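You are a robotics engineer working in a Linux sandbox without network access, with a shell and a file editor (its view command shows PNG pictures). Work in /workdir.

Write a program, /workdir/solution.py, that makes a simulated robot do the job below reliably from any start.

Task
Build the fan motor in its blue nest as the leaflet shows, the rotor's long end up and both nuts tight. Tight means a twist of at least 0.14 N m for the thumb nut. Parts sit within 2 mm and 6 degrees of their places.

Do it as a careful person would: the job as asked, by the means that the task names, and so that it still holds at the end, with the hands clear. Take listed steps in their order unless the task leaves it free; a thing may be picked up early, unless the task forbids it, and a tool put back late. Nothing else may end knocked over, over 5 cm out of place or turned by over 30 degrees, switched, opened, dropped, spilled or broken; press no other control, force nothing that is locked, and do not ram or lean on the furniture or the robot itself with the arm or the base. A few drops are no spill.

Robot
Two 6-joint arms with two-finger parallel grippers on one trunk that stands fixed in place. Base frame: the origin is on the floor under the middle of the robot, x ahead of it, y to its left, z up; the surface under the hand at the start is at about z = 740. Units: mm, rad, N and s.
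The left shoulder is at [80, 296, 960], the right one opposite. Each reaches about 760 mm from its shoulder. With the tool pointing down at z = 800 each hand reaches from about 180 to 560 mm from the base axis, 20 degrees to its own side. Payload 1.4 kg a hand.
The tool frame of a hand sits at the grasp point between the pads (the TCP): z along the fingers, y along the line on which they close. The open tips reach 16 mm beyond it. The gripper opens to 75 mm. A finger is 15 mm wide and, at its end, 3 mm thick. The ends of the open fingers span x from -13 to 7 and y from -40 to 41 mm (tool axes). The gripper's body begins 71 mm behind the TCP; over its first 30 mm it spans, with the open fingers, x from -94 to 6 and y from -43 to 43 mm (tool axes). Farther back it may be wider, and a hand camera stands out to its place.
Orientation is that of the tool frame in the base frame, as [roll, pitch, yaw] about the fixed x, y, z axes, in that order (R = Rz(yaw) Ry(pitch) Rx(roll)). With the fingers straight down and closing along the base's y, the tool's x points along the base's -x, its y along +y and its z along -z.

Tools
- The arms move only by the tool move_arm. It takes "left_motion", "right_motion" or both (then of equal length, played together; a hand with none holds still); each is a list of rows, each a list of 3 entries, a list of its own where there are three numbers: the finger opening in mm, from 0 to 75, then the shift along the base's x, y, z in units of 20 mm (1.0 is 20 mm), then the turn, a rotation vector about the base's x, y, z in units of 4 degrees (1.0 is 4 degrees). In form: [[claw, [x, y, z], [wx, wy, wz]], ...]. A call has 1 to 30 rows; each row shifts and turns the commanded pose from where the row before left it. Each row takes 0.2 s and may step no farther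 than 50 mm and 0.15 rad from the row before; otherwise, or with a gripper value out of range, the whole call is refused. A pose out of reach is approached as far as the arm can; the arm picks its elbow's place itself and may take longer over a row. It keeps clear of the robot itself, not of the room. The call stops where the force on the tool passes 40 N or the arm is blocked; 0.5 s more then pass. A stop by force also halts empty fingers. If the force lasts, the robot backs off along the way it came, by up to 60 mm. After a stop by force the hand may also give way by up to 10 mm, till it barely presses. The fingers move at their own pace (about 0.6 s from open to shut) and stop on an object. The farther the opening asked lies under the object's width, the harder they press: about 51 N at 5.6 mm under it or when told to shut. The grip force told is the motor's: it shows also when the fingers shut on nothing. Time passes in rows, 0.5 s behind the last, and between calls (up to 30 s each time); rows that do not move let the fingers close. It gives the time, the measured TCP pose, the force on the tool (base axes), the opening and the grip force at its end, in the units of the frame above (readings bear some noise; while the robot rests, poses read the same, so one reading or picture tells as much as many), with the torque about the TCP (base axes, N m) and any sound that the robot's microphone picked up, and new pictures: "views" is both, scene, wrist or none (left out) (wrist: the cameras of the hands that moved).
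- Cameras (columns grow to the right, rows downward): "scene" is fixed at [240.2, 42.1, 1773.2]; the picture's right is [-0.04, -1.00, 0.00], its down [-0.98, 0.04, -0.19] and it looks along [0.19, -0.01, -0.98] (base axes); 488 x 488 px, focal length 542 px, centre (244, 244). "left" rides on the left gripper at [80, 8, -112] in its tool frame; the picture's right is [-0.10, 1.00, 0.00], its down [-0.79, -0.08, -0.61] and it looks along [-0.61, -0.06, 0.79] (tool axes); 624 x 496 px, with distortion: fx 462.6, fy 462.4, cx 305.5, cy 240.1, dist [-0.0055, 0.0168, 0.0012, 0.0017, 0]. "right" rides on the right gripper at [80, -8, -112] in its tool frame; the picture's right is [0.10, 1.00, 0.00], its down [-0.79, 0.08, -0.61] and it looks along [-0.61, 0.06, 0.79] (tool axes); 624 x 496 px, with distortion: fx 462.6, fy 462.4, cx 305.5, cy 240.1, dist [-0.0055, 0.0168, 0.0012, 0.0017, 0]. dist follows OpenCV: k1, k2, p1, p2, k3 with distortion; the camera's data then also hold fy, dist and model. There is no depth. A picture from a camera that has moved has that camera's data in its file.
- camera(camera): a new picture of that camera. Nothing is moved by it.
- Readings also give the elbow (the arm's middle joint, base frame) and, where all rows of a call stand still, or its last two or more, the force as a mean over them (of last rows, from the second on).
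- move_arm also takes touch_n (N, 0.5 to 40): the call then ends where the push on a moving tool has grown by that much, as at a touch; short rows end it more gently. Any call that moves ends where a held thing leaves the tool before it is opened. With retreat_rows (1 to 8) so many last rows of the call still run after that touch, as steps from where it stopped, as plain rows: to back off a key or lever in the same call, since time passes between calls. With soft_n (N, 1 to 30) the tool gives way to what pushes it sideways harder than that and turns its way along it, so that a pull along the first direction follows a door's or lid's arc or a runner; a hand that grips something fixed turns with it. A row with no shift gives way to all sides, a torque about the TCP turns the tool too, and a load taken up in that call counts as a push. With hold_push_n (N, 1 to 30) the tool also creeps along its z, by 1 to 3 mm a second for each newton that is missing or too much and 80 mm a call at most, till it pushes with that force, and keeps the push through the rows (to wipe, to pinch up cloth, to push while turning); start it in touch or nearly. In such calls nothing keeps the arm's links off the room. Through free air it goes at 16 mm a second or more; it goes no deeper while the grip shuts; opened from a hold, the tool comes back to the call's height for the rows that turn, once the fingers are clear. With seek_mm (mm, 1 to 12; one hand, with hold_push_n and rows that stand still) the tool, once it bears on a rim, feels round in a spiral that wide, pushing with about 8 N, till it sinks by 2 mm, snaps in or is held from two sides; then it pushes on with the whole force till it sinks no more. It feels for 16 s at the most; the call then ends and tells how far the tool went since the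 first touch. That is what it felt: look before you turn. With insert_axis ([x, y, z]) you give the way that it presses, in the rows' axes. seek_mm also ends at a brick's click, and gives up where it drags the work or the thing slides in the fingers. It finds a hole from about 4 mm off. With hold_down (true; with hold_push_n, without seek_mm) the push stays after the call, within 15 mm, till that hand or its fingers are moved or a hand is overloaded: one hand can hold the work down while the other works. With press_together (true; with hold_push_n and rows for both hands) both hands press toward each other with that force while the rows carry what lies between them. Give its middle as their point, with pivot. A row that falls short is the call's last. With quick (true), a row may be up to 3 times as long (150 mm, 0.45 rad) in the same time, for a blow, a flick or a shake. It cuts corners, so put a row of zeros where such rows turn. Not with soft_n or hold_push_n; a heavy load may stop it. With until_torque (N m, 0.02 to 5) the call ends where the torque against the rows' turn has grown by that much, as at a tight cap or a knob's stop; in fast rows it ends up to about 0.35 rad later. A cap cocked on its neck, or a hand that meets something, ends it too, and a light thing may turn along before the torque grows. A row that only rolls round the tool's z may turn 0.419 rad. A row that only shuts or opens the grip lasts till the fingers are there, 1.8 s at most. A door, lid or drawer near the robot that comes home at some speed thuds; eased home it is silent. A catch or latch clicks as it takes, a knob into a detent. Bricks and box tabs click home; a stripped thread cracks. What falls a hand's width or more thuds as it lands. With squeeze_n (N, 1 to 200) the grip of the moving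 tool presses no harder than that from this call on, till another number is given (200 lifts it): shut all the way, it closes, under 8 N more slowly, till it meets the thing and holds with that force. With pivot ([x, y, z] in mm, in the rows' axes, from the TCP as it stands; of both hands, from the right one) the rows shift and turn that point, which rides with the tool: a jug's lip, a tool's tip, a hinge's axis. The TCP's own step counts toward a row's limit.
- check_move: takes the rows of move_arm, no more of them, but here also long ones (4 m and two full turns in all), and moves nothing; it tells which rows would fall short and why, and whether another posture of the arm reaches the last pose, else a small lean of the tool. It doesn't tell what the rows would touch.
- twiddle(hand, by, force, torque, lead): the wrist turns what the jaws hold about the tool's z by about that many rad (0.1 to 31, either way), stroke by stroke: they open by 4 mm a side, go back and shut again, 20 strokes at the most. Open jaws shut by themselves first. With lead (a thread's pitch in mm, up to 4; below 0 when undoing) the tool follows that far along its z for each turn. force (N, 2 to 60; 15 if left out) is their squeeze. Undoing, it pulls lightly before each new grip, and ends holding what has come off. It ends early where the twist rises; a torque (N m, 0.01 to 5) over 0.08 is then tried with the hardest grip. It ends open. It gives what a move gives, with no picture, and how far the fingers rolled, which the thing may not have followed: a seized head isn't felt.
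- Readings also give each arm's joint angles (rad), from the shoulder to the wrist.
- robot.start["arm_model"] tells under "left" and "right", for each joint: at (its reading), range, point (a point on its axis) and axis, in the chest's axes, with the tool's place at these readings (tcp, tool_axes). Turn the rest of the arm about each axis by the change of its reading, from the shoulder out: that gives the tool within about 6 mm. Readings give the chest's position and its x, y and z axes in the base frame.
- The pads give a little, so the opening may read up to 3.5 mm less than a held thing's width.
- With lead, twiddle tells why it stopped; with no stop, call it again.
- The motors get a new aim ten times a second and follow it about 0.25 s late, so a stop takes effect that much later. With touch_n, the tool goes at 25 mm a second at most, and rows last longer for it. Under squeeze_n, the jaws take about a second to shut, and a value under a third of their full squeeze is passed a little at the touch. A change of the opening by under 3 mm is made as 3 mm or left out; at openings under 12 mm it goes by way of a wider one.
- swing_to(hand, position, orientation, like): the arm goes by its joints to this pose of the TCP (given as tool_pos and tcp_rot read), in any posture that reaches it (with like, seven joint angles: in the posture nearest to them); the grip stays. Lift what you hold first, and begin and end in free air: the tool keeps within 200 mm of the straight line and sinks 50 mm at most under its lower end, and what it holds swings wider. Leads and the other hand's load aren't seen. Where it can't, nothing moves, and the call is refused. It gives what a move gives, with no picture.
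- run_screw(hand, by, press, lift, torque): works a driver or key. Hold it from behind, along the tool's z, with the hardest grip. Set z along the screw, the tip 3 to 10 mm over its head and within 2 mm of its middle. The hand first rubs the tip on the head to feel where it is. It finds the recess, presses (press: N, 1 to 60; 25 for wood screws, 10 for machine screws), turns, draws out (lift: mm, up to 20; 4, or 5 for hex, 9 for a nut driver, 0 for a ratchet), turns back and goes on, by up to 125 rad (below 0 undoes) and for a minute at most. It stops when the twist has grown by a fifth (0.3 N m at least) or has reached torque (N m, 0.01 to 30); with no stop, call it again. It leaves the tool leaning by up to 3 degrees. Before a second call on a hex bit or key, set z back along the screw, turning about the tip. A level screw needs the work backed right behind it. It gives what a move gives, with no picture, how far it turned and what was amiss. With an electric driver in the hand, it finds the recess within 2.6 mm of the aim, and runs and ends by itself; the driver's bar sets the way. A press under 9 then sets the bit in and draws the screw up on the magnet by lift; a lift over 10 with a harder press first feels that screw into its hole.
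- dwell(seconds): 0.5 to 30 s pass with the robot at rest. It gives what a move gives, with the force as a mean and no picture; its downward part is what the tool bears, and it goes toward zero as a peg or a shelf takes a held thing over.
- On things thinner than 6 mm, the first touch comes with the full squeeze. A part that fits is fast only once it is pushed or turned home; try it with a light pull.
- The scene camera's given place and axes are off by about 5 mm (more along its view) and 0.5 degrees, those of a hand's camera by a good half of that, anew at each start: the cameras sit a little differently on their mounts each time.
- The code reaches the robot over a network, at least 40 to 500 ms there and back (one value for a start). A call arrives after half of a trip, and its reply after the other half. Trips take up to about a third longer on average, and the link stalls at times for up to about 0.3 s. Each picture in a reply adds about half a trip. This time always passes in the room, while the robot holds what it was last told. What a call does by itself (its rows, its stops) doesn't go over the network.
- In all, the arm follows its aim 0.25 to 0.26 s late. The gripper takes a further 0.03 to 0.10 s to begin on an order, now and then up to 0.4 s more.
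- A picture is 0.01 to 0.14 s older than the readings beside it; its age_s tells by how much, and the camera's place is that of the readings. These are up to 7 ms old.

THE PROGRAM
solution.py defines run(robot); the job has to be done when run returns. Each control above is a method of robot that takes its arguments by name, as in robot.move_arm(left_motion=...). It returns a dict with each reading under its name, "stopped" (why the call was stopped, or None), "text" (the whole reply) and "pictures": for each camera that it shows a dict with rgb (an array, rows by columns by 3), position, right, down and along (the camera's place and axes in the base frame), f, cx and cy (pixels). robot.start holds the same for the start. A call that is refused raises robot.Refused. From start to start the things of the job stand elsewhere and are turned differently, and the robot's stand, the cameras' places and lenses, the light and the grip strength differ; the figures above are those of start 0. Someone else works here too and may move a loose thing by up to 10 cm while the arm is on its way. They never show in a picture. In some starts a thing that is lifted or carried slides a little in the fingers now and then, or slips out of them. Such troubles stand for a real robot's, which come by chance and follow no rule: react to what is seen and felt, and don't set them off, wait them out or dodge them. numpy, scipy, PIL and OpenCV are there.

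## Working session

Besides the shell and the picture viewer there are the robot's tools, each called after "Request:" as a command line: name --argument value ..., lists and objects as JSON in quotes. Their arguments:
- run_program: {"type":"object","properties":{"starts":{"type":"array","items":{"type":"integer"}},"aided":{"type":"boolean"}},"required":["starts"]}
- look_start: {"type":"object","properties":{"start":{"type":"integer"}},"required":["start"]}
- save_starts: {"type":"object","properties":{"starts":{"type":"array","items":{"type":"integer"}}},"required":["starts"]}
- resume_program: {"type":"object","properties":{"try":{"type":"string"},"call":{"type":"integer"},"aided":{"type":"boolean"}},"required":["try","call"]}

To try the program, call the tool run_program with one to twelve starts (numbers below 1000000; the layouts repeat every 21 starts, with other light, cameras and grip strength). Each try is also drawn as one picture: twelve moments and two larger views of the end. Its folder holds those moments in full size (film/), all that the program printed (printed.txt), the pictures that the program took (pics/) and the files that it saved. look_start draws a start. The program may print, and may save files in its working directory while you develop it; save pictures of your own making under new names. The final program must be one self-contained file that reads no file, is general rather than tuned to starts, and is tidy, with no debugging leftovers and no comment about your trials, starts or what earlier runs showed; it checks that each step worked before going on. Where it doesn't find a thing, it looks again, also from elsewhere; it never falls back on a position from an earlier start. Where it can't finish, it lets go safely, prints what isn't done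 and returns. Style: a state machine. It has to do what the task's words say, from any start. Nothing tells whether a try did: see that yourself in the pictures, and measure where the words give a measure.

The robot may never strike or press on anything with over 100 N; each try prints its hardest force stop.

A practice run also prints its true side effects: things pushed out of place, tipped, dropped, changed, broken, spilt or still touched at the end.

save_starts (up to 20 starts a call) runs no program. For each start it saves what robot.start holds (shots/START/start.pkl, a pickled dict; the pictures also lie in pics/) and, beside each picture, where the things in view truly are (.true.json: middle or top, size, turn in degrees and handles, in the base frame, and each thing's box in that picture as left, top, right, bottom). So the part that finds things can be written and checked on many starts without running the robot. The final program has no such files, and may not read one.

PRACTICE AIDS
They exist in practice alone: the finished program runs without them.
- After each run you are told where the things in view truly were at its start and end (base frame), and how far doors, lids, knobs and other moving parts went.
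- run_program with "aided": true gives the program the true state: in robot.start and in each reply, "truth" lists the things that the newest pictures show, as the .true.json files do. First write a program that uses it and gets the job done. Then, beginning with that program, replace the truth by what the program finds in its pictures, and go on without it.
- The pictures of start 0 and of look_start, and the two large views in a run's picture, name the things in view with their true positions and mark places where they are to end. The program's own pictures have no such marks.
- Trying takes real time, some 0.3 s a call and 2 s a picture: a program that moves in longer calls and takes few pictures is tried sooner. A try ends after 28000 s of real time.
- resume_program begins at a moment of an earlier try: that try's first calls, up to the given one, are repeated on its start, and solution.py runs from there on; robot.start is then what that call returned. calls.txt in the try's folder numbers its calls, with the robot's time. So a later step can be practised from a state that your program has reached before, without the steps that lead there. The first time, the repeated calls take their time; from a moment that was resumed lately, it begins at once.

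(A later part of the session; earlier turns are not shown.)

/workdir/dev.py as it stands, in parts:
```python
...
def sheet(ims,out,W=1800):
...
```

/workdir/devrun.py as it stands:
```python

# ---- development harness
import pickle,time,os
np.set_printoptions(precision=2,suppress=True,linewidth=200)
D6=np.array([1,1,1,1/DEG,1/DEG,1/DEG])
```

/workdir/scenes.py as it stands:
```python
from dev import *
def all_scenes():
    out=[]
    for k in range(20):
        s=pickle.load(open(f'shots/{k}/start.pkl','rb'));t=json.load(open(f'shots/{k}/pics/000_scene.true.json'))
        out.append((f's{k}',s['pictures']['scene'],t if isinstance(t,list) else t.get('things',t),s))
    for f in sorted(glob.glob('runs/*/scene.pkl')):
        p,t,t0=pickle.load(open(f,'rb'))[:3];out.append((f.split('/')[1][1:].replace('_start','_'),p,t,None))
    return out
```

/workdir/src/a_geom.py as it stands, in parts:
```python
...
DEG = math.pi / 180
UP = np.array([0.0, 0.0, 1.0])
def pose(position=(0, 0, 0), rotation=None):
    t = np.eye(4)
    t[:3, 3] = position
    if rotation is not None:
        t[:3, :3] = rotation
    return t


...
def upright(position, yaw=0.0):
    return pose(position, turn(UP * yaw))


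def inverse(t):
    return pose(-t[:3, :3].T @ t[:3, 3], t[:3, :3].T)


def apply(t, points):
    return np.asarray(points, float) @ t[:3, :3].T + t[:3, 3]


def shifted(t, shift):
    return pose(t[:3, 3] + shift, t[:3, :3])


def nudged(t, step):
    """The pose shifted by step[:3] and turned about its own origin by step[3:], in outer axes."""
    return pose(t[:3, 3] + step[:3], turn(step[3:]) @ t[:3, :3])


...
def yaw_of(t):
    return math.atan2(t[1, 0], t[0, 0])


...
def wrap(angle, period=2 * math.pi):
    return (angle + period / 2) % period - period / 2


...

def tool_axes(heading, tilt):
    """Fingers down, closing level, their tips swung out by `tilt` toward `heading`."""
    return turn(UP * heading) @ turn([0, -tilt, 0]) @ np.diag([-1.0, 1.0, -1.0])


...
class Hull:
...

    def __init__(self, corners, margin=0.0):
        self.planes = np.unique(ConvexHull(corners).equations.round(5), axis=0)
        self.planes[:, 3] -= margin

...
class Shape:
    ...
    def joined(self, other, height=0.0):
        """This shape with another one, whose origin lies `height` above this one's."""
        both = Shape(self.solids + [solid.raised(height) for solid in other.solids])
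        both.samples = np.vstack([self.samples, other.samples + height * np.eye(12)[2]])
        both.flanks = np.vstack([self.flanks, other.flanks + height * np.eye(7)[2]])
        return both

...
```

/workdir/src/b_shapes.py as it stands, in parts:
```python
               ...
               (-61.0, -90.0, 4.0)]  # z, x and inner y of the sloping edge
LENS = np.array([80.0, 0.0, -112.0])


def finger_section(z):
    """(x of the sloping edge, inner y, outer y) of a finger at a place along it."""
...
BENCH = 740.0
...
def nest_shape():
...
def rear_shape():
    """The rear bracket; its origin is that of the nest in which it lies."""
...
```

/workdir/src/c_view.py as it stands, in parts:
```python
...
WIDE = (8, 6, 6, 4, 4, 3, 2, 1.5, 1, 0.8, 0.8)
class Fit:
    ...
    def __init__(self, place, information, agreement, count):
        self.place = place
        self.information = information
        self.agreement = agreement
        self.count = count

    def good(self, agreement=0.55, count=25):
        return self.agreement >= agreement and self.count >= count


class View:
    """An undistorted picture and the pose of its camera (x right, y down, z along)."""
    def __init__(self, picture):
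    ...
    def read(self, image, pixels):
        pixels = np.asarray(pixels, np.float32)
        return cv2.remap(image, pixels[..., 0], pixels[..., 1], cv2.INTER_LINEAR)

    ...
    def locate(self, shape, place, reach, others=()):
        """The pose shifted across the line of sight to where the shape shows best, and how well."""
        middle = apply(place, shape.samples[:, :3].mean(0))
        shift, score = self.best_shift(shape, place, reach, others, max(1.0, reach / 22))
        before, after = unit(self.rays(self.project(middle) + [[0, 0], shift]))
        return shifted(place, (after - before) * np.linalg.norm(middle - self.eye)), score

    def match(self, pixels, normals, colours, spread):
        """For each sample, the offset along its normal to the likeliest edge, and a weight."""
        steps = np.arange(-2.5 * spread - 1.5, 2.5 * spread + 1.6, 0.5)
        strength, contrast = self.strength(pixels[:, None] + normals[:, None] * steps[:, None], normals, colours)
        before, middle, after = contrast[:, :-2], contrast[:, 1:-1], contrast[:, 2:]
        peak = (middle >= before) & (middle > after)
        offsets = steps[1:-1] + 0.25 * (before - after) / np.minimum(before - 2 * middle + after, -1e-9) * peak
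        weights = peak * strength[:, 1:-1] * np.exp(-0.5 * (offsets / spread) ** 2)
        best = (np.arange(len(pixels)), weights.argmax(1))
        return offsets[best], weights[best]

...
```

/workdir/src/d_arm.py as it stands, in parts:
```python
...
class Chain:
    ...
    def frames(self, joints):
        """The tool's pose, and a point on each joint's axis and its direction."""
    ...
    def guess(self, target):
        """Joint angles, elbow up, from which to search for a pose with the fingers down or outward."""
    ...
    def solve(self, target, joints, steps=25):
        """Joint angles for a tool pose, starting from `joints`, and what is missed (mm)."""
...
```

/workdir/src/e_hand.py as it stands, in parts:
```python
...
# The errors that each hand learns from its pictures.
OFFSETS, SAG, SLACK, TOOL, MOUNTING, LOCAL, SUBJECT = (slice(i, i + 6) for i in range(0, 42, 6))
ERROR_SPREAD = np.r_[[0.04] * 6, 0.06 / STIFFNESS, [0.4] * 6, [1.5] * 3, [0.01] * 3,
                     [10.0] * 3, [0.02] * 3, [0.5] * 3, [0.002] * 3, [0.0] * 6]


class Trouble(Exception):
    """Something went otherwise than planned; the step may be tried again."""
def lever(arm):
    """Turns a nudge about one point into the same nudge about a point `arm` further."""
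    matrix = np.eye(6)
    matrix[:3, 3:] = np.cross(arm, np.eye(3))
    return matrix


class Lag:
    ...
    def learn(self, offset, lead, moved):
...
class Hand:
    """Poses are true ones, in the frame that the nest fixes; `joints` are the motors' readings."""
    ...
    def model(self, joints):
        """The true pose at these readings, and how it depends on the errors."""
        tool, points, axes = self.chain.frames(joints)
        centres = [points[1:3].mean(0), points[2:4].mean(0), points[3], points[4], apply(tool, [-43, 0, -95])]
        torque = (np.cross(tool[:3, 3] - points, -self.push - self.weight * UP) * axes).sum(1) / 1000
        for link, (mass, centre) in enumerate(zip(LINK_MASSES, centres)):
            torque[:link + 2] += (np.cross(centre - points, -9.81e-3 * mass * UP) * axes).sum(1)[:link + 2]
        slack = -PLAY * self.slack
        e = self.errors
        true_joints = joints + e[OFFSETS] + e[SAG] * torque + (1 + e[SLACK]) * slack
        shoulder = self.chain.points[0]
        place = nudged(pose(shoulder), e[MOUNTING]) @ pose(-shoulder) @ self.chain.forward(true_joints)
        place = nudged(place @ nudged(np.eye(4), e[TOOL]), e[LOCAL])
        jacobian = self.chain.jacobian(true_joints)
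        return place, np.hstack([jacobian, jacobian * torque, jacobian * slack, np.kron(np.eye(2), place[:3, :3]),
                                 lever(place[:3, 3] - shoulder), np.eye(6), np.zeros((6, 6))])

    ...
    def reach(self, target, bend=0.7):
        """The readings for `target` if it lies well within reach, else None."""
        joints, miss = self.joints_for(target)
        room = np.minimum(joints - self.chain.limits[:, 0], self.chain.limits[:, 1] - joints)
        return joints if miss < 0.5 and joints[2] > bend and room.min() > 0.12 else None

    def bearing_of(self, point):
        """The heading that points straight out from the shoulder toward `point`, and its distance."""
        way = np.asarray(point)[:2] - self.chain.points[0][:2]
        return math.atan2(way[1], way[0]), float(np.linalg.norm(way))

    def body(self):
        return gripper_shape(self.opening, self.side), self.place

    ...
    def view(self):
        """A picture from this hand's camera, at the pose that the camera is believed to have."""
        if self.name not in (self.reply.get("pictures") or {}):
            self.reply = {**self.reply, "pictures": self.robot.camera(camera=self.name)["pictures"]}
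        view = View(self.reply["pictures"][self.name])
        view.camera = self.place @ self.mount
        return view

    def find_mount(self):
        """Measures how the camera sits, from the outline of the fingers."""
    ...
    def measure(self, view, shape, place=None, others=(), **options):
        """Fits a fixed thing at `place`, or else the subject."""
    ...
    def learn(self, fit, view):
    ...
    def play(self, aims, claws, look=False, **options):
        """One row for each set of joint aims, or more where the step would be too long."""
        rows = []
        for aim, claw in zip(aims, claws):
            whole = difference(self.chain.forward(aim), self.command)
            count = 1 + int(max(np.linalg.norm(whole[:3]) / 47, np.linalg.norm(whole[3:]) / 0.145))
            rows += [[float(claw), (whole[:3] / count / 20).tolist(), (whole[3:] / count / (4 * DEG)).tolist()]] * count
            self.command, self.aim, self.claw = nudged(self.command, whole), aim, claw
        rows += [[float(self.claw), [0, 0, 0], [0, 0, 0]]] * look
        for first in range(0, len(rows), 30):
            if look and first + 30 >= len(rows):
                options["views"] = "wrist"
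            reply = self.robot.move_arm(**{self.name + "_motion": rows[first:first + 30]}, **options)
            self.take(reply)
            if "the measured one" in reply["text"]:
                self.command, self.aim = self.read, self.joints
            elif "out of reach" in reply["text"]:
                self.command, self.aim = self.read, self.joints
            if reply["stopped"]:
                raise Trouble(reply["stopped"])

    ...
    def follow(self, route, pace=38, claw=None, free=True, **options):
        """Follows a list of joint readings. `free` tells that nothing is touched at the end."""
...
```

View /workdir/tmp/a.png

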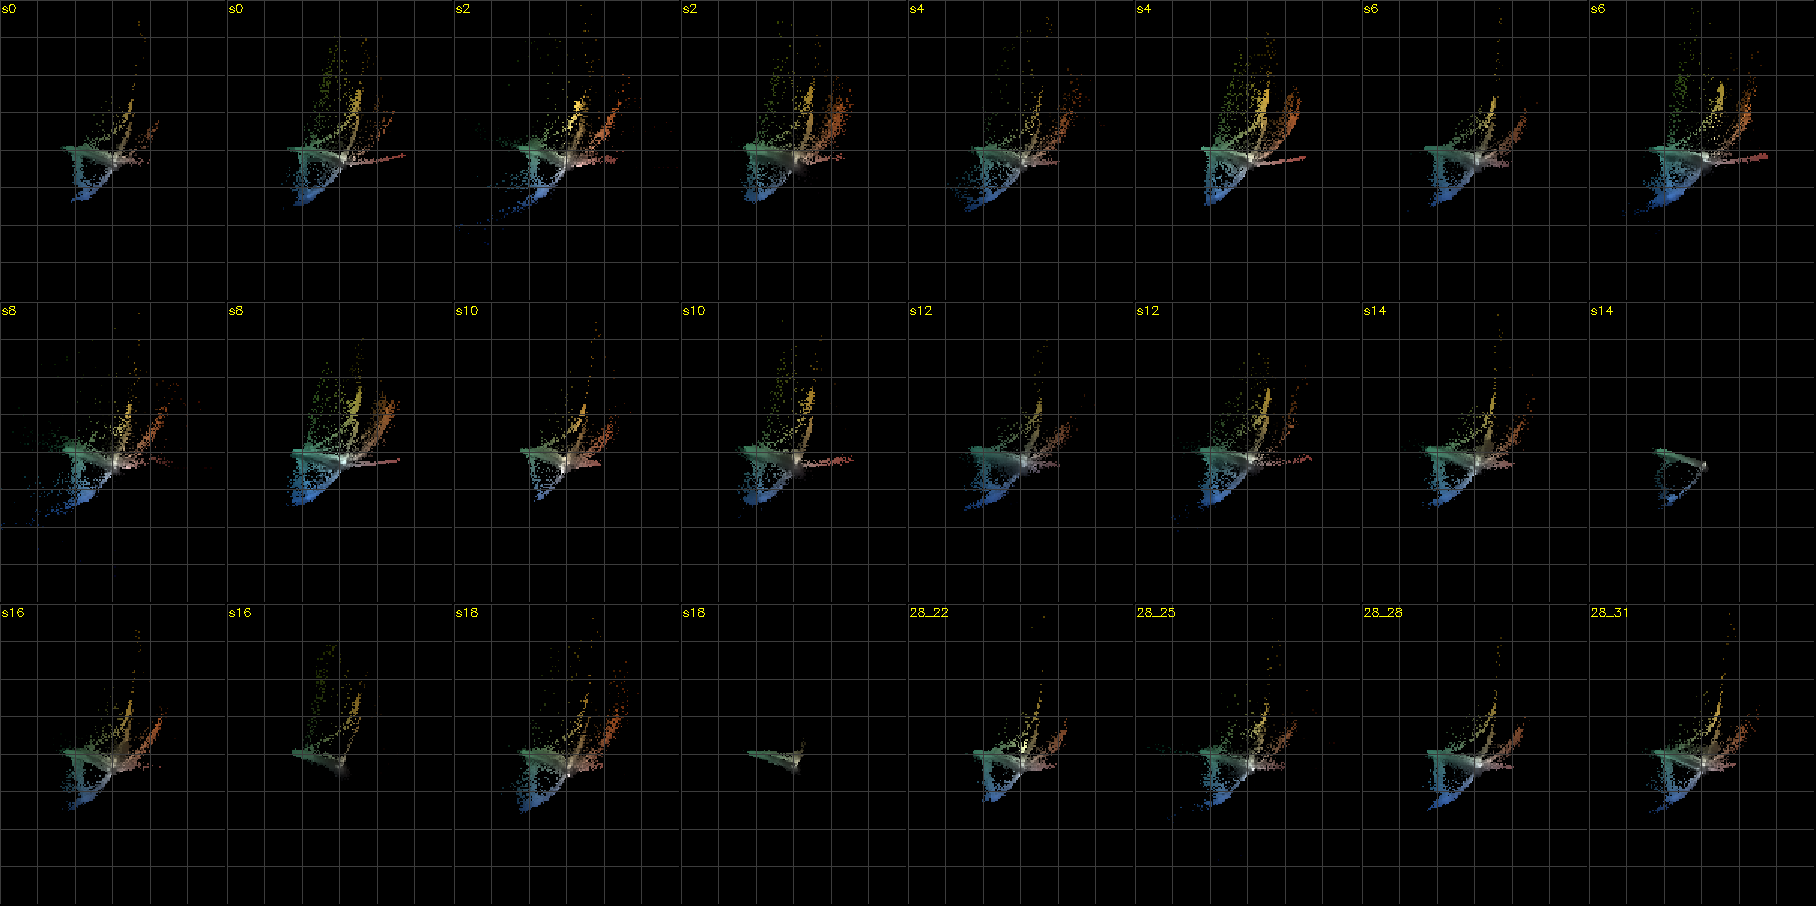

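```bash
cd /workdir && python - <<'E'
import re
p='src/e_hand.py';s=open(p).read()
s=s.replace('''OFFSETS, SAG, SLACK, TOOL, MOUNTING, LOCAL, SUBJECT''','''OFFSETS, SAG, SLACK, TOOL, FRAME, LOCAL, SUBJECT''')
s=s.replace('''[10.0] * 3, [0.02] * 3, [0.5] * 3, [0.002] * 3, [0.0] * 6]
''','''20.0, 20.0, 6.0, 0.012, 0.012, 0.07, [0.5] * 3, [0.002] * 3, [0.0] * 6]
MIDDLE = np.array([520.0, 0.0, BENCH])  # the frame's own error turns about this point
''')
s=s.replace('''        shoulder = self.chain.points[0]
        place = nudged(pose(shoulder), e[MOUNTING]) @ pose(-shoulder) @''','''        place = nudged(pose(MIDDLE), e[FRAME]) @ pose(-MIDDLE) @''')
s=s.replace("lever(place[:3, 3] - shoulder)","lever(place[:3, 3] - MIDDLE)")
s=s.replace('''            if "the measured one" in reply["text"]:
                self.command, self.aim = self.read, self.joints
            elif "out of reach" in reply["text"]:
''','''            if "the measured one" in reply["text"] or "out of reach" in reply["text"]:
''')
s=s.replace('''    def body(self):
''','''    def nearest(self, target):
        """The readings for `target`, drawn toward the shoulder as far as is needed to reach it."""
        heading = self.bearing_of(target[:3, 3])[0]
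        for back in range(0, 300, 8):
            joints = self.reach(shifted(target, -back * level(heading)), 0.62)
            if joints is not None:
                return joints
        raise Trouble(f"a pose is out of the {self.name} arm's reach")

    def spheres(self, joints):
        """Balls (x, y, z, radius) that cover the arm from the shoulder to the fingertips."""
        tool, points, _ = self.chain.frames(joints)
        links = np.vstack([np.linspace(points[1], points[2], 6), np.linspace(points[2], points[3], 6), points[4]])
        return np.vstack([np.c_[links, np.full(len(links), 60.0)],
                          np.c_[apply(tool, HAND_BALLS[:, :3]), HAND_BALLS[:, 3]]])

    def body(self):
''')
open(p,'w').write(s)
p='src/a_geom.py';s=open(p).read()
s=s.replace('''def tool_axes(''','''def level(heading):
    return np.array([math.cos(heading), math.sin(heading), 0.0])


def tool_axes(''')
s=s.replace('''    def __init__(self, corners, margin=0.0):
''','''    def __init__(self, corners, margin=0.0):
        self.corners = np.array(corners, float)
''')
open(p,'w').write(s)
p='src/b_shapes.py';s=open(p).read()
s=s.replace('''LENS = np.array([80.0, 0.0, -112.0])
''','''LENS = np.array([80.0, 0.0, -112.0])
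HAND_BALLS = np.array([[-10, 0, -20, 62], [-43, 0, -86, 80], [-43, 0, -150, 60], [40, 0, -115, 30],
                       [88, 0, -122, 30]], float)  # x, y, z, radius
''')
open(p,'w').write(s)
p='src/c_view.py';s=open(p).read()
s=s.replace('''    def match(self''','''    def search(self, shape, places, reach, others=()):
        """The best of several guessed poses, each shifted to where the shape shows best."""
        return max((self.locate(shape, place, reach, others) for place in places), key=lambda found: found[1])

    def match(self''')
open(p,'w').write(s)
E
cat > src/f_survey.py <<'E'


# ---------------------------------------------------------------------------------------------
# Finding things on the bench by their colours
# ---------------------------------------------------------------------------------------------

CELL = 2.0
GRID_CORNER = np.array([200.0, -640.0])
GRID_SIZE = (310, 660)  # cells along x (columns) and y (rows)


def ramp(values, low, high):
    return np.clip((values - low) / (high - low), 0, 1).astype(np.float32)


def tints(view):
    """For each colour of note, how much each pixel has it; all are judged against the green mat."""
    logs = np.log(view.rgb + 10)
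    red, blue, light = logs[..., 0] - logs[..., 1], logs[..., 2] - logs[..., 1], logs.mean(2)
    green = (red < -0.25) & (blue < 0.1)
    if green.sum() < 200:
        raise Trouble("the mat is not in view")
    red, blue, light = (channel - np.median(channel[green]) for channel in (red, blue, light))
    warm = ramp(red, 0.2, 0.36)
    return {"mat": (1 - warm) * ramp(np.abs(blue), 0.34, 0.2),
            "blue": ramp(blue - 0.4 * red, 0.3, 0.42),
            "grey": warm * ramp(red, 0.85, 0.7) * ramp(blue, -0.1, 0.0) * ramp(light, -0.45, -0.2),
            "brass": warm * ramp(red, 1.05, 0.9) * ramp(blue, 0.05, -0.1),
            "copper": ramp(red, 0.7, 0.9) * ramp(blue, 0.05, -0.15),
            "red": ramp(red, 0.58, 0.72) * ramp(blue, -0.15, 0.0),
            "dark": ramp(light, -0.25, -0.5)}


def from_above(view, image, height):
    """The image laid out on the grid, right for what lies `height` above the bench."""
    cells = np.array([[CELL, 0, GRID_CORNER[0]], [0, CELL, GRID_CORNER[1]], [0, 0, BENCH + height], [0, 0, 1]])
    lens = np.array([[view.focal[0], 0, view.centre[0]], [0, view.focal[1], view.centre[1]], [0, 0, 1]])
    mapping = lens @ (inverse(view.camera) @ cells)[:3]
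    flat = cv2.warpPerspective(image, mapping, GRID_SIZE, flags=cv2.INTER_LINEAR | cv2.WARP_INVERSE_MAP)
    columns, rows = np.meshgrid(*map(np.arange, GRID_SIZE), sparse=True)
    return flat * (mapping[2, 0] * columns + mapping[2, 1] * rows + mapping[2, 2] > 0)


def on_bench(cells):
    """The places of cells that are given as (column, row)."""
    cells = np.asarray(cells, float)
    return np.concatenate([GRID_CORNER + CELL * cells, np.full_like(cells[..., :1], BENCH)], -1)


def blue_patch(view):
    """The rough pose of the nest, up to quarter turns, or None if it does not show whole."""
    blue = (from_above(view, tints(view)["blue"], 12) > 0.5).astype(np.uint8)
    blue = cv2.morphologyEx(cv2.morphologyEx(blue, cv2.MORPH_OPEN, np.ones((2, 2))), cv2.MORPH_CLOSE, np.ones((9, 9)))
    outlines = cv2.findContours(blue, cv2.RETR_EXTERNAL, cv2.CHAIN_APPROX_NONE)[0]
    if not outlines:
        return None
    middle, size, angle = cv2.minAreaRect(max(outlines, key=lambda line: cv2.contourArea(cv2.convexHull(line))))
    whole = 68 < min(size) * CELL and 95 < max(size) * CELL < 190
    return upright(on_bench(middle), angle * DEG) if whole else None
E
cat > exp1.py <<'E'
NEST, REAR = nest_shape(), rear_shape()
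def sight(point, heading, tilt, distance, angle=24*DEG):
    axes = tool_axes(heading, tilt)
    return pose(point - axes @ (LENS + distance * np.array([-math.sin(angle), 0, math.cos(angle)])), axes)
def lookout(hand, heading, radius=330):
    return hand.chain.solve(T:=pose(hand.chain.points[0]*[1,1,0] + radius*level(heading) + UP*975, tool_axes(heading, 8*DEG)), hand.chain.guess(T))[0]
def run(robot):
    L,R=hands=[Hand(robot,n) for n in ('left','right')]
    N=blue_patch(View(robot.start['pictures']['scene']));print('scene nest',None if N is None else N[:2,3])
    for h,hd in ((L,30),(R,0)):
        h.find_mount();h.follow([lookout(h,hd*DEG,270)])
    if N is None:
        N=blue_patch(View(robot.camera(camera='scene')['pictures']['scene']));print('again',N)
    known=False;shots=[]
    for h,hd in ((L,30),(R,0)):
        b,d=h.bearing_of(N[:3,3]);t0=np.clip((d-480)/4.5,10,28)*DEG
        for k,(dh,dt,dist) in enumerate([(0,0,340),(.5,.15,290),(-.5,.15,290),(0,-.2,300),(0,.3,280),(0,0,260)]):
            T=sight(N[:3,3]+UP*10,b+dh,t0+dt,dist)
            T=shifted(T,UP*max(0,BENCH+140-T[2,3]))
            h.follow([h.nearest(T)],look=True);v=h.view();S=NEST.joined(REAR)
            if k==0:
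                g=blue_patch(v)
                if g is None: print('no blue');return
                turns=[upright(v.eye+(g[:3,3]-v.eye)*s,yaw_of(g)+a*DEG) for s in (.93,1,1.07) for a in (-7,0,7,83,90,97)]
                st,sc=v.search(S,turns,18,[h.body()])
                if not known: N=upright(N[:3,3],wrap(yaw_of(st),math.pi));known=True
                st=upright(st[:3,3],yaw_of(N)+wrap(yaw_of(st)-yaw_of(N),math.pi))
            else: st=v.locate(S,N,24 if k<3 else 8,[h.body()])[0]
            ft=h.measure(v,S,N,start=st,spreads=WIDE)
            print(h.name[0],k,round(ft.agreement,2),ft.count,(ft.step*D6).round(1),round(h.joints[2],2))
            if ft.good(): h.learn(ft,v)
        for a in ((14,-8,-30,-52) if h is L else (44,22,0)):
            h.follow([lookout(h,a*DEG)],claw=4,look=True);v=h.view();o=R if h is L else L
            shots.append((h.name,h.reply['pictures'][h.name],v.camera,h.opening,h.place,o.spheres(o.joints),h.reply.get('truth')))
        h.follow([lookout(h,hd*DEG,270)],claw=75)
        print('frame',h.errors[FRAME]*D6,'off',h.errors[OFFSETS]/DEG)
    pickle.dump((N,shots,robot.start['truth']),open('scan.pkl','wb'))
E
python build.py devrun.py exp1.py; cat > t1.py <<'E'
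from scenes import *
exec(open('exp1.py').read())
for tag,p,T,s in all_scenes():
    g=blue_patch(View(p));t=[t for t in T if t['name'].startswith('rear')]
    print(tag,None if g is None else ((g[:2,3]-t[0]['centre'][:2]).round() if t else '?',round(wrap(yaw_of(g),math.pi/2)/DEG)),end='; ')
s=pickle.load(open('shots/0/start.pkl','rb'))
class Rb: start=s
for n in ('left','right'):
    h=Hand(Rb,n)
    for r in (240,270,330): print(lookout(h,0.3,r))
E
python t1.py
```

```text
s0 (array([ 7., -4.]), 0); s1 (array([-1.,  2.]), 0); s2 (array([-2., -3.]), 0); s3 (array([-12.,  19.]), 0); s4 (array([6., 0.]), 0); s5 ('?', 0); s6 (array([-2., 12.]), 0); s7 (array([7., 1.]), 0); s8 (array([ 7., -7.]), 0); s9 (array([-2., -1.]), 0); s10 None; s11 (array([-14.,  12.]), 0); s12 (array([7., 4.]), 0); s13 (array([-10.,  27.]), 0); s14 (array([6., 5.]), 0); s15 ('?', 0); s16 ('?', 0); s17 (array([12., 11.]), 0); s18 ('?', 0); s19 (array([ 5., -2.]), 0); 28_22 ('?', 0); 28_23 (array([3., 4.]), 0); 28_24 (array([-10.,  10.]), 0); 28_25 (array([5., 2.]), 0); 28_26 (array([7., 7.]), -1); 28_27 (array([6., 2.]), 0); 28_28 (array([6., 4.]), 0); 28_29 (array([ 0., 10.]), 0); 28_30 ('?', 0); 28_31 ('?', 0); 28_32 (array([-0., -0.]), 0); 28_33 (array([-6., -2.]), 0); 29_23 ('?', 0); 29_25 ('?', 0); 29_26 ('?', -1); 29_27 ('?', 0); 29_28 ('?', 0); 29_29 ('?', 0); [-0.3  -0.08  1.91  1.18  1.57  0.  ]
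[-0.3   0.03  1.8   1.17  1.57  0.  ]
[-0.3   0.26  1.53  1.21  1.57  0.  ]
[ 0.3  -0.08  1.91  1.18  1.57 -0.  ]
[ 0.3   0.03  1.8   1.17  1.57 -0.  ]
[ 0.3   0.26  1.54  1.21  1.57 -0.  ]
```

Request:
run_program --starts '[43,46,47,48,50,51,52,55]' --aided true

```text
start 43: the program ran to its end; ended at 53 s after 23 calls; force stops 0; side effects: none; picture: runs/030_start43/film.png
truly, at the start (base frame, mm): ball bearing middle [447.0, 117.0, 743.0], turned 10.0 degrees; ball bearing middle [554.0, 414.0, 743.0], turned 34.0 degrees; wound stator middle [650.0, 172.0, 758.0], turned -180.0 degrees; rotor middle [419.0, 237.0, 786.0], turned -60.0 degrees; front motor bracket middle [553.0, -96.0, 752.0], turned 109.0 degrees; thumb nut middle [331.0, 111.0, 746.0], turned -154.0 degrees; thumb nut middle [543.0, -180.0, 746.0], turned -48.0 degrees; rear motor bracket middle [535.0, 190.0, 783.0], turned -90.0 degrees
truly, at the end (base frame, mm): ball bearing middle [447.0, 117.0, 743.0], turned 10.0 degrees; ball bearing middle [554.0, 414.0, 743.0], turned 34.0 degrees; wound stator middle [650.0, 172.0, 758.0], turned -180.0 degrees; rotor middle [419.0, 237.0, 786.0], turned -60.0 degrees; front motor bracket middle [553.0, -96.0, 752.0], turned 109.0 degrees; thumb nut middle [331.0, 111.0, 746.0], turned -154.0 degrees; thumb nut middle [543.0, -180.0, 746.0], turned -48.0 degrees; rear motor bracket middle [535.0, 190.0, 783.0], turned -90.0 degrees
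scene nest [533. 184.]
l 0 0.95 672 [11.3 -2.1  2.  -1.6 -3.1 -0.7] 1.36
l 1 0.96 653 [-1.4 -2.5  2.2 -0.5 -0.3  0.1] 1.7
l 2 0.92 674 [ 0.2 -1.2  0.3 -0.3 -0.  -0.1] 1.67
l 3 0.39 668 [ 6.6 -2.4  7.  -0.3 -0.5  0.3] 0.84
l 4 0.91 686 [-0.6  0.8  1.3  0.1 -0.1 -0. ] 2.02
l 5 0.94 660 [ 0.4 -0.2 -0.   0.  -0.   0.1] 1.37
frame [24.56 -8.45 -2.66  0.61 -0.23  1.54] off [-0.51 -1.05  0.97  3.93 -0.07 -1.21]
r 0 0.92 680 [-1.3  6.7 -7.3  0.5  0.9 -3.1] 1.1
r 1 0.96 652 [-0.7  0.5 -0.4 -0.   0.1  0.1] 0.94
r 2 0.94 683 [-0.5  0.8  0.9  0.4 -0.1 -0.1] 0.81
r 3 0.95 686 [-0.9  1.7  0.6  0.2  0.1  0.1] 0.63
r 4 0.95 609 [ 0.5  1.1  2.   0.1 -0.1 -0.1] 1.53
r 5 0.95 684 [-0.2 -0.5 -0.2 -0.1  0.1  0. ] 0.69
frame [ 9.28 -3.68 -0.05 -0.14 -0.27  2.05] off [-0.19 -0.87  0.36  0.79  0.01 -1.44]

start 46: the program ran to its end; ended at 51 s after 23 calls; force stops 0; side effects: none; picture: runs/030_start46/film.png
truly, at the start (base frame, mm): ball bearing middle [394.0, -120.0, 743.0], turned -128.0 degrees; ball bearing middle [458.0, 155.0, 743.0], turned -105.0 degrees; wound stator middle [564.0, 141.0, 758.0], turned 31.0 degrees; rotor middle [668.0, 31.0, 786.0], turned 56.0 degrees; front motor bracket middle [362.0, -219.0, 752.0], turned 57.0 degrees; thumb nut middle [449.0, -50.0, 746.0], turned -62.0 degrees; thumb nut middle [336.0, -56.0, 746.0], turned -129.0 degrees; rear motor bracket middle [535.0, -10.0, 783.0], turned -90.0 degrees
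truly, at the end (base frame, mm): ball bearing middle [394.0, -120.0, 743.0], turned -128.0 degrees; ball bearing middle [458.0, 155.0, 743.0], turned -105.0 degrees; wound stator middle [564.0, 141.0, 758.0], turned 31.0 degrees; rotor middle [668.0, 31.0, 786.0], turned 56.0 degrees; front motor bracket middle [362.0, -219.0, 752.0], turned 57.0 degrees; thumb nut middle [449.0, -50.0, 746.0], turned -62.0 degrees; thumb nut middle [336.0, -56.0, 746.0], turned -129.0 degrees; rear motor bracket middle [535.0, -10.0, 783.0], turned -90.0 degrees
scene nest [529.   0.]
l 0 0.92 680 [  3.4 -13.5  -5.2   0.3  -0.5  -1.2] 1.32
l 1 0.93 655 [-1.4 -4.   1.7 -0.1  0.  -0.2] 1.37
l 2 0.87 654 [ 1.9  1.9  1.1 -0.1 -0.1  0.1] 1.38
l 3 0.92 679 [ 1.2 -1.1 -0.3 -0.1  0.   0. ] 0.73
l 4 0.91 643 [ 0.5  0.4  0.6 -0.  -0.1  0.1] 1.79
l 5 0.9 654 [ 1.1  0.6  0.2  0.  -0.   0.1] 0.96
frame [-0.07  9.75  0.1   0.28 -0.43 -0.04] off [-0.75 -1.07  0.4   1.13 -0.87  0.77]
r 0 0.92 695 [ 6.8 -3.4 -3.3  0.1 -1.2  1.5] 1.3
r 1 0.92 685 [-1.1  0.6 -0.2 -0.1 -0.2  0.1] 1.44
r 2 0.94 653 [-0.9  1.2  1.4  0.3  0.1 -0.2] 1.48
r 3 0.96 695 [-0.2  0.1 -0.9  0.3  0.1 -0.1] 0.74
r 4 0.94 665 [ 1.2 -0.3  0.4 -0.1 -0.2 -0. ] 1.87
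r 5 0.91 672 [-1.5  1.2 -0.5  0.   0.1  0.1] 1.1
frame [ 8.83  2.27  0.63 -0.63 -0.41 -0.63] off [ 0.25 -0.63  0.29  1.79 -0.97  1.36]

start 47: the program ran to its end; ended at 52 s after 23 calls; force stops 0; side effects: none; picture: runs/030_start47/film.png
truly, at the start (base frame, mm): ball bearing middle [431.0, -84.0, 743.0], turned 134.0 degrees; ball bearing middle [648.0, 218.0, 743.0], turned 31.0 degrees; wound stator middle [393.0, 3.0, 758.0], turned -178.0 degrees; rotor middle [619.0, 61.0, 786.0], turned 45.0 degrees; front motor bracket middle [424.0, -304.0, 752.0], turned -109.0 degrees; thumb nut middle [655.0, -30.0, 746.0], turned -157.0 degrees; thumb nut middle [518.0, -383.0, 746.0], turned 24.0 degrees
truly, at the end (base frame, mm): ball bearing middle [431.0, -84.0, 743.0], turned 134.0 degrees; ball bearing middle [648.0, 218.0, 743.0], turned 31.0 degrees; wound stator middle [393.0, 3.0, 758.0], turned -178.0 degrees; rotor middle [619.0, 61.0, 786.0], turned 45.0 degrees; front motor bracket middle [424.0, -304.0, 752.0], turned -109.0 degrees; thumb nut middle [655.0, -30.0, 746.0], turned -157.0 degrees; thumb nut middle [518.0, -383.0, 746.0], turned 24.0 degrees; rear motor bracket middle [535.0, -10.0, 783.0], turned -90.0 degrees
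scene nest [537. -13.]
l 0 0.91 677 [-11.6   2.2 -12.1   0.2   1.9  -2.2] 1.39
l 1 0.94 656 [ 0.2 -0.1 -0.6  0.3  0.4  0.2] 1.47
l 2 0.92 652 [-0.7 -1.5  0.5 -0.2  0.1 -0.2] 1.45
l 3 0.91 677 [ 0.1  0.3 -0.9 -0.1  0.   0.2] 0.71
l 4 0.89 635 [ 0.9 -0.2  0.9  0.  -0.2 -0. ] 1.87
l 5 0.91 648 [ 0.  -0.6  0.  -0.1  0.1 -0.1] 1.11
frame [ 0.43 -4.8   0.16  0.2  -0.16  0.15] off [ 0.08 -1.1   0.39 -0.75  1.46  1.58]
r 0 0.91 694 [-7.3 11.4 -4.2  4.   1.7 -4.3] 1.31
r 1 0.93 686 [-1.   0.6 -0.6 -0.2  0.5  0.1] 1.49
r 2 0.95 653 [-2.6  1.7  0.2  0.6  0.1  0.1] 1.44
r 3 0.97 696 [-2.  -0.4  0.3  0.1  0.2  0.1] 0.67
r 4 0.95 672 [-0.1  0.9  0.9  0.  -0.1  0. ] 1.87
r 5 0.93 664 [-0.9 -0.2 -1.2  0.   0.2 -0.1] 1.12
frame [ 9.22  3.72  0.41 -0.37 -0.38  0.78] off [ 0.32 -0.7   0.33  1.4   2.64 -3.8 ]

start 48: the program ran to its end; ended at 58 s after 23 calls; force stops 0; side effects: none; picture: runs/030_start48/film.png
truly, at the start (base frame, mm): ball bearing middle [424.0, -34.0, 743.0], turned -44.0 degrees; ball bearing middle [519.0, 102.0, 743.0], turned 67.0 degrees; wound stator middle [565.0, 215.0, 758.0], turned -113.0 degrees; rotor middle [461.0, 23.0, 786.0], turned -97.0 degrees; front motor bracket middle [548.0, -287.0, 752.0], turned -144.0 degrees; thumb nut middle [431.0, 91.0, 746.0], turned -148.0 degrees; thumb nut middle [600.0, 130.0, 746.0], turned 106.0 degrees; rear motor bracket middle [585.0, -10.0, 783.0], turned -90.0 degrees
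truly, at the end (base frame, mm): ball bearing middle [424.0, -34.0, 743.0], turned -44.0 degrees; ball bearing middle [519.0, 102.0, 743.0], turned 67.0 degrees; wound stator middle [565.0, 215.0, 758.0], turned -113.0 degrees; rotor middle [461.0, 23.0, 786.0], turned -97.0 degrees; front motor bracket middle [548.0, -287.0, 752.0], turned -144.0 degrees; thumb nut middle [431.0, 91.0, 746.0], turned -148.0 degrees; thumb nut middle [600.0, 130.0, 746.0], turned 106.0 degrees; rear motor bracket middle [585.0, -10.0, 783.0], turned -90.0 degrees
scene nest [575.  -2.]
l 0 0.86 663 [  0.1 -12.2 -11.7   0.    1.5  -0.3] 1.53
l 1 0.87 651 [ 2.1  3.7 -1.7  0.6  0.6  0.5] 1.38
l 2 0.94 648 [ 0.9 -0.   1.6 -0.3  0.1 -0. ] 1.43
l 3 0.91 674 [-2.  -0.4 -2.5 -0.2  0.3 -0.1] 0.74
l 4 0.89 594 [ 0.1 -0.2  0.7  0.  -0.1  0.1] 1.83
l 5 0.9 623 [-0.1  0.5 -0.4  0.   0.1  0. ] 1.06
frame [-6.71 13.32 -0.04 -0.01  0.02 -2.12] off [ 1.   -0.84  0.12 -0.52  2.13  2.38]
r 0 0.89 689 [  1.9  -2.9 -10.1   1.9   1.9   2.7] 1.52
r 1 0.96 668 [-1.4  0.1  0.7  0.   0.2  0. ] 1.37
r 2 0.92 653 [-0.   0.6  2.6  0.2 -0.2 -0.1] 1.51
r 3 0.91 694 [-2.  -1.6 -2.4  0.1  0.3 -0. ] 0.74
r 4 0.9 606 [ 1.1 -3.2  0.3 -0.2 -0.1 -0.3] 1.9
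r 5 0.94 653 [-1.1  1.7 -0.1  0.1  0.1  0.1] 1.15
frame [-1.96  6.19 -0.1  -0.76 -0.41 -2.55] off [ 1.04 -1.09  0.29  0.04  1.53  0.36]

start 50: the program ran to its end; ended at 52 s after 23 calls; force stops 0; side effects: none; picture: runs/030_start50/film.png
truly, at the start (base frame, mm): ball bearing middle [688.0, 43.0, 743.0], turned -108.0 degrees; ball bearing middle [368.0, 77.0, 743.0], turned 169.0 degrees; wound stator middle [531.0, 164.0, 758.0], turned 123.0 degrees; rotor middle [414.0, 21.0, 786.0], turned 66.0 degrees; front motor bracket middle [426.0, -86.0, 752.0], turned -178.0 degrees; thumb nut middle [465.0, 79.0, 746.0], turned 5.0 degrees; thumb nut middle [368.0, -227.0, 746.0], turned -146.0 degrees; rear motor bracket middle [535.0, -10.0, 783.0], turned -90.0 degrees
truly, at the end (base frame, mm): ball bearing middle [688.0, 43.0, 743.0], turned -108.0 degrees; ball bearing middle [368.0, 77.0, 743.0], turned 169.0 degrees; wound stator middle [531.0, 164.0, 758.0], turned 123.0 degrees; rotor middle [414.0, 21.0, 786.0], turned 66.0 degrees; front motor bracket middle [426.0, -86.0, 752.0], turned -178.0 degrees; thumb nut middle [465.0, 79.0, 746.0], turned 5.0 degrees; thumb nut middle [368.0, -227.0, 746.0], turned -146.0 degrees; rear motor bracket middle [535.0, -10.0, 783.0], turned -90.0 degrees
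scene nest [537.   3.]
l 0 0.91 678 [-10.2  -9.8 -12.4   1.2   1.6  -2.2] 1.33
l 1 0.91 655 [ 0.3 -0.7  0.2  0.4  0.4  0. ] 1.39
l 2 0.87 656 [ 0.2 -1.2 -0.  -0.2  0.1 -0.1] 1.38
l 3 0.91 681 [ 0.3 -0.6 -0.9 -0.1  0.   0.1] 0.71
l 4 0.88 622 [ 0.5  0.1  0.6 -0.1 -0.   0.1] 1.79
l 5 0.89 641 [ 0.5  0.6 -0.4  0.1  0.   0.1] 0.97
frame [-2.77 12.11  0.18  0.39 -0.3  -0.12] off [-0.44 -0.78  0.18 -1.11  0.22  1.85]
r 0 0.92 694 [ -6.9 -14.7 -11.1  -1.1   0.9   2.4] 1.36
r 1 0.93 684 [-0.5  0.4 -0.3 -0.  -0.4  0. ] 1.44
r 2 0.96 652 [ 0.1 -0.3  0.4 -0.1  0.1 -0.1] 1.49
r 3 0.98 695 [-1.8 -0.8 -1.7  0.2  0.1 -0.1] 0.69
r 4 0.95 632 [-0.4 -0.6 -1.3 -0.2  0.1  0.1] 1.89
r 5 0.94 660 [-0.8  0.8 -0.   0.   0.1  0.1] 1.13
frame [ 7.35  5.15  1.   -0.51 -0.25 -0.81] off [ 0.62 -1.05  0.33 -0.53 -0.39  2.33]

start 51: the program ran to its end; ended at 54 s after 23 calls; force stops 0; side effects: none; picture: runs/030_start51/film.png
truly, at the start (base frame, mm): ball bearing middle [436.0, 452.0, 743.0], turned 1.0 degrees; ball bearing middle [483.0, 100.0, 743.0], turned 41.0 degrees; wound stator middle [662.0, 44.0, 758.0], turned 40.0 degrees; rotor middle [470.0, 44.0, 786.0], turned -138.0 degrees; front motor bracket middle [371.0, 148.0, 752.0], turned -74.0 degrees; thumb nut middle [579.0, 288.0, 746.0], turned -91.0 degrees; thumb nut middle [662.0, -103.0, 746.0], turned 128.0 degrees; rear motor bracket middle [535.0, 190.0, 783.0], turned -90.0 degrees
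truly, at the end (base frame, mm): ball bearing middle [436.0, 452.0, 743.0], turned 1.0 degrees; ball bearing middle [483.0, 100.0, 743.0], turned 41.0 degrees; wound stator middle [662.0, 44.0, 758.0], turned 40.0 degrees; rotor middle [470.0, 44.0, 786.0], turned -138.0 degrees; front motor bracket middle [371.0, 148.0, 752.0], turned -74.0 degrees; thumb nut middle [579.0, 288.0, 746.0], turned -91.0 degrees; thumb nut middle [662.0, -103.0, 746.0], turned 128.0 degrees; rear motor bracket middle [535.0, 190.0, 783.0], turned -90.0 degrees
scene nest [535. 221.]
l 0 0.94 699 [-11.9 -31.5 -11.5   0.7   2.3   0.2] 1.38
l 1 0.96 690 [ 2.3  0.4 -0.8  0.4  0.5  0.2] 1.56
l 2 0.93 674 [ 1.  -0.2  1.1 -0.4 -0.1  0.1] 1.59
l 3 0.95 676 [-1.4 -1.6 -0.8 -0.4  0.2 -0. ] 1.06
l 4 0.92 649 [-1.9  0.9 -0.7  0.2  0.1  0. ] 1.91
l 5 0.95 673 [ 0.4 -1.1  0.1 -0.  -0.1 -0.1] 1.21
frame [-13.03  31.09   1.19   0.01   0.04  -2.85] off [-0.1  -1.68  1.09 -1.92  0.39  2.25]
r 0 0.95 661 [ -6.2 -29.3 -12.2  -0.8   0.9   5.2] 0.75
r 1 0.89 616 [-1.3 -0.8  0.3  0.2 -0.2 -0.2] 0.73
r 2 0.9 675 [ 0.2 -0.6  1.5  0.2 -0.  -0.1] 0.94
r 3 0.92 684 [-1.5 -1.2 -0.7 -0.   0.1 -0. ] 0.65
r 4 0.95 537 [ 0.3 -0.7  0.  -0.   0.  -0.1] 1.49
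r 5 0.93 683 [-1.2  1.  -0.   0.1  0.1  0.1] 0.71
frame [ 1.33 13.45  0.55 -0.69 -0.34 -4.51] off [ 2.02 -0.88 -0.08 -0.59  0.35  2.33]

start 52: the program ran to its end; ended at 54 s after 24 calls; force stops 0; side effects: none; picture: runs/030_start52/film.png
truly, at the start (base frame, mm): ball bearing middle [447.0, 14.0, 743.0], turned -66.0 degrees; ball bearing middle [522.0, 347.0, 743.0], turned 114.0 degrees; wound stator middle [660.0, 298.0, 758.0], turned 90.0 degrees; rotor middle [377.0, 37.0, 786.0], turned -85.0 degrees; front motor bracket middle [386.0, 133.0, 752.0], turned 27.0 degrees; thumb nut middle [391.0, 314.0, 746.0], turned 116.0 degrees; thumb nut middle [504.0, -53.0, 746.0], turned 100.0 degrees; rear motor bracket middle [535.0, 190.0, 783.0], turned -90.0 degrees
truly, at the end (base frame, mm): ball bearing middle [447.0, 14.0, 743.0], turned -66.0 degrees; ball bearing middle [522.0, 347.0, 743.0], turned 114.0 degrees; wound stator middle [660.0, 298.0, 758.0], turned 90.0 degrees; rotor middle [377.0, 37.0, 786.0], turned -85.0 degrees; front motor bracket middle [386.0, 133.0, 752.0], turned 27.0 degrees; thumb nut middle [391.0, 314.0, 746.0], turned 116.0 degrees; thumb nut middle [504.0, -53.0, 746.0], turned 100.0 degrees; rear motor bracket middle [535.0, 190.0, 783.0], turned -90.0 degrees
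scene nest None
again [[  0.  -1.   0. 534.]
 [  1.   0.   0. 192.]
 [  0.   0.   1. 740.]
 [  0.   0.   0.   1.]]
l 0 0.95 672 [ 0.1  1.6 -6.6  0.7 -0.   0.2] 1.36
l 1 0.97 656 [ 1.2 -2.1  1.9 -0.4 -0.6  0.2] 1.61
l 2 0.93 679 [ 0.1 -1.4  0.9 -0.5 -0.  -0.2] 1.62
l 3 0.97 675 [-0.8 -0.4 -1.3 -0.   0.1  0.1] 0.88
l 4 0.95 688 [-0.8 -0.1  0.1  0.   0.  -0. ] 1.95
l 5 0.95 672 [ 0.9 -0.3  0.1 -0.  -0.1  0.1] 1.28
frame [10.55  1.98 -0.73  0.36 -0.05  1.31] off [-0.47 -1.22  0.79  0.58 -1.37 -1.78]
r 0 0.93 683 [ -5.3  -3.9 -13.2  -1.4   1.    0.5] 1.02
r 1 0.96 645 [ 1.8 -0.2 -0.1  0.3 -0.3 -0.1] 0.82
r 2 0.95 674 [ 3.1 -3.   0.5 -0.1 -0.  -0.3] 0.78
r 3 0.94 685 [ 0.  -0.4  0.6  0.1  0.1 -0.1] 0.63
r 4 0.96 589 [ 1.  -0.3  0.8  0.  -0.  -0.2] 1.52
r 5 0.94 681 [ 0.5 -1.7 -0.6 -0.2  0.  -0.1] 0.72
frame [ 3.61 -3.95  0.26 -0.31 -0.3   1.  ] off [ 0.32 -0.43 -0.12 -0.72  0.08  1.81]

start 55: the program ran to its end; ended at 61 s after 23 calls; force stops 0; side effects: none; picture: runs/030_start55/film.png
truly, at the start (base frame, mm): ball bearing middle [382.0, 134.0, 743.0], turned 10.0 degrees; ball bearing middle [594.0, 199.0, 743.0], turned 114.0 degrees; wound stator middle [604.0, 95.0, 758.0], turned 164.0 degrees; rotor middle [418.0, -258.0, 786.0], turned -180.0 degrees; front motor bracket middle [430.0, -124.0, 752.0], turned 14.0 degrees; thumb nut middle [359.0, -1.0, 746.0], turned 126.0 degrees; thumb nut middle [418.0, -200.0, 746.0], turned -31.0 degrees; rear motor bracket middle [535.0, -10.0, 783.0], turned -90.0 degrees
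truly, at the end (base frame, mm): ball bearing middle [382.0, 134.0, 743.0], turned 10.0 degrees; ball bearing middle [594.0, 199.0, 743.0], turned 114.0 degrees; wound stator middle [604.0, 95.0, 758.0], turned 164.0 degrees; rotor middle [418.0, -258.0, 786.0], turned -180.0 degrees; front motor bracket middle [430.0, -124.0, 752.0], turned 14.0 degrees; thumb nut middle [359.0, -1.0, 746.0], turned 126.0 degrees; thumb nut middle [418.0, -200.0, 746.0], turned -31.0 degrees; rear motor bracket middle [535.0, -10.0, 783.0], turned -90.0 degrees
scene nest [524. -14.]
l 0 0.91 677 [  7.3  12.4 -11.9   1.4   1.2   0.7] 1.31
l 1 0.96 649 [-0.7 -1.7  1.2 -0.1 -0.1  0.1] 1.39
l 2 0.92 655 [-1.6 -3.3  0.9 -0.2  0.4 -0.3] 1.36
l 3 0.92 681 [-1.4 -0.2 -1.3 -0.1  0.2  0. ] 0.71
l 4 0.94 641 [ 0.5 -0.1  1.2 -0.  -0.2 -0. ] 1.8
l 5 0.92 667 [ 0.2 -1.2  0.9 -0.1 -0.  -0. ] 0.96
frame [-13.56  -7.01  -0.47   0.19  -0.23  -0.22] off [-0.8  -1.13  0.29 -0.92 -0.96 -0.86]
r 0 0.92 693 [ -2.7  -0.6 -15.5   1.2   3.8  -2.2] 1.23
r 1 0.92 687 [ 0.5  1.8  0.1 -0.1  0.3  0. ] 1.33
r 2 0.96 653 [ 0.6 -1.4  0.5 -0.2  0.  -0.2] 1.34
r 3 0.95 693 [-0.6 -0.  -1.2 -0.1 -0.   0.2] 0.81
r 4 0.95 666 [ 1.3 -0.1  0.5 -0.1 -0.1 -0. ] 1.73
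r 5 0.94 671 [-0.2 -0.1 -0.6  0.1  0.1 -0.1] 0.84
frame [-11.99  -4.27   1.87  -0.39  -0.25   0.13] off [ 0.91 -0.93  0.31 -1.69  1.95 -1.54]
```

```bash
cd /workdir && cat > t1.py <<'E'
from dev import *
ims=[]
for k in (47,50):
    N,shots,T=pickle.load(open(f'runs/030_start{k}/scan.pkl','rb'))
    for s in shots:
        ims.append(cv2.resize(np.ascontiguousarray(s[1]['rgb'][::-1,::-1,::-1]),None,fx=.72,fy=.72,interpolation=cv2.INTER_AREA))
    ims.append(ims[-1]*0)
sheet(ims,'tmp/a.png',1820)
E
python t1.py
```

```text
(no output)
```

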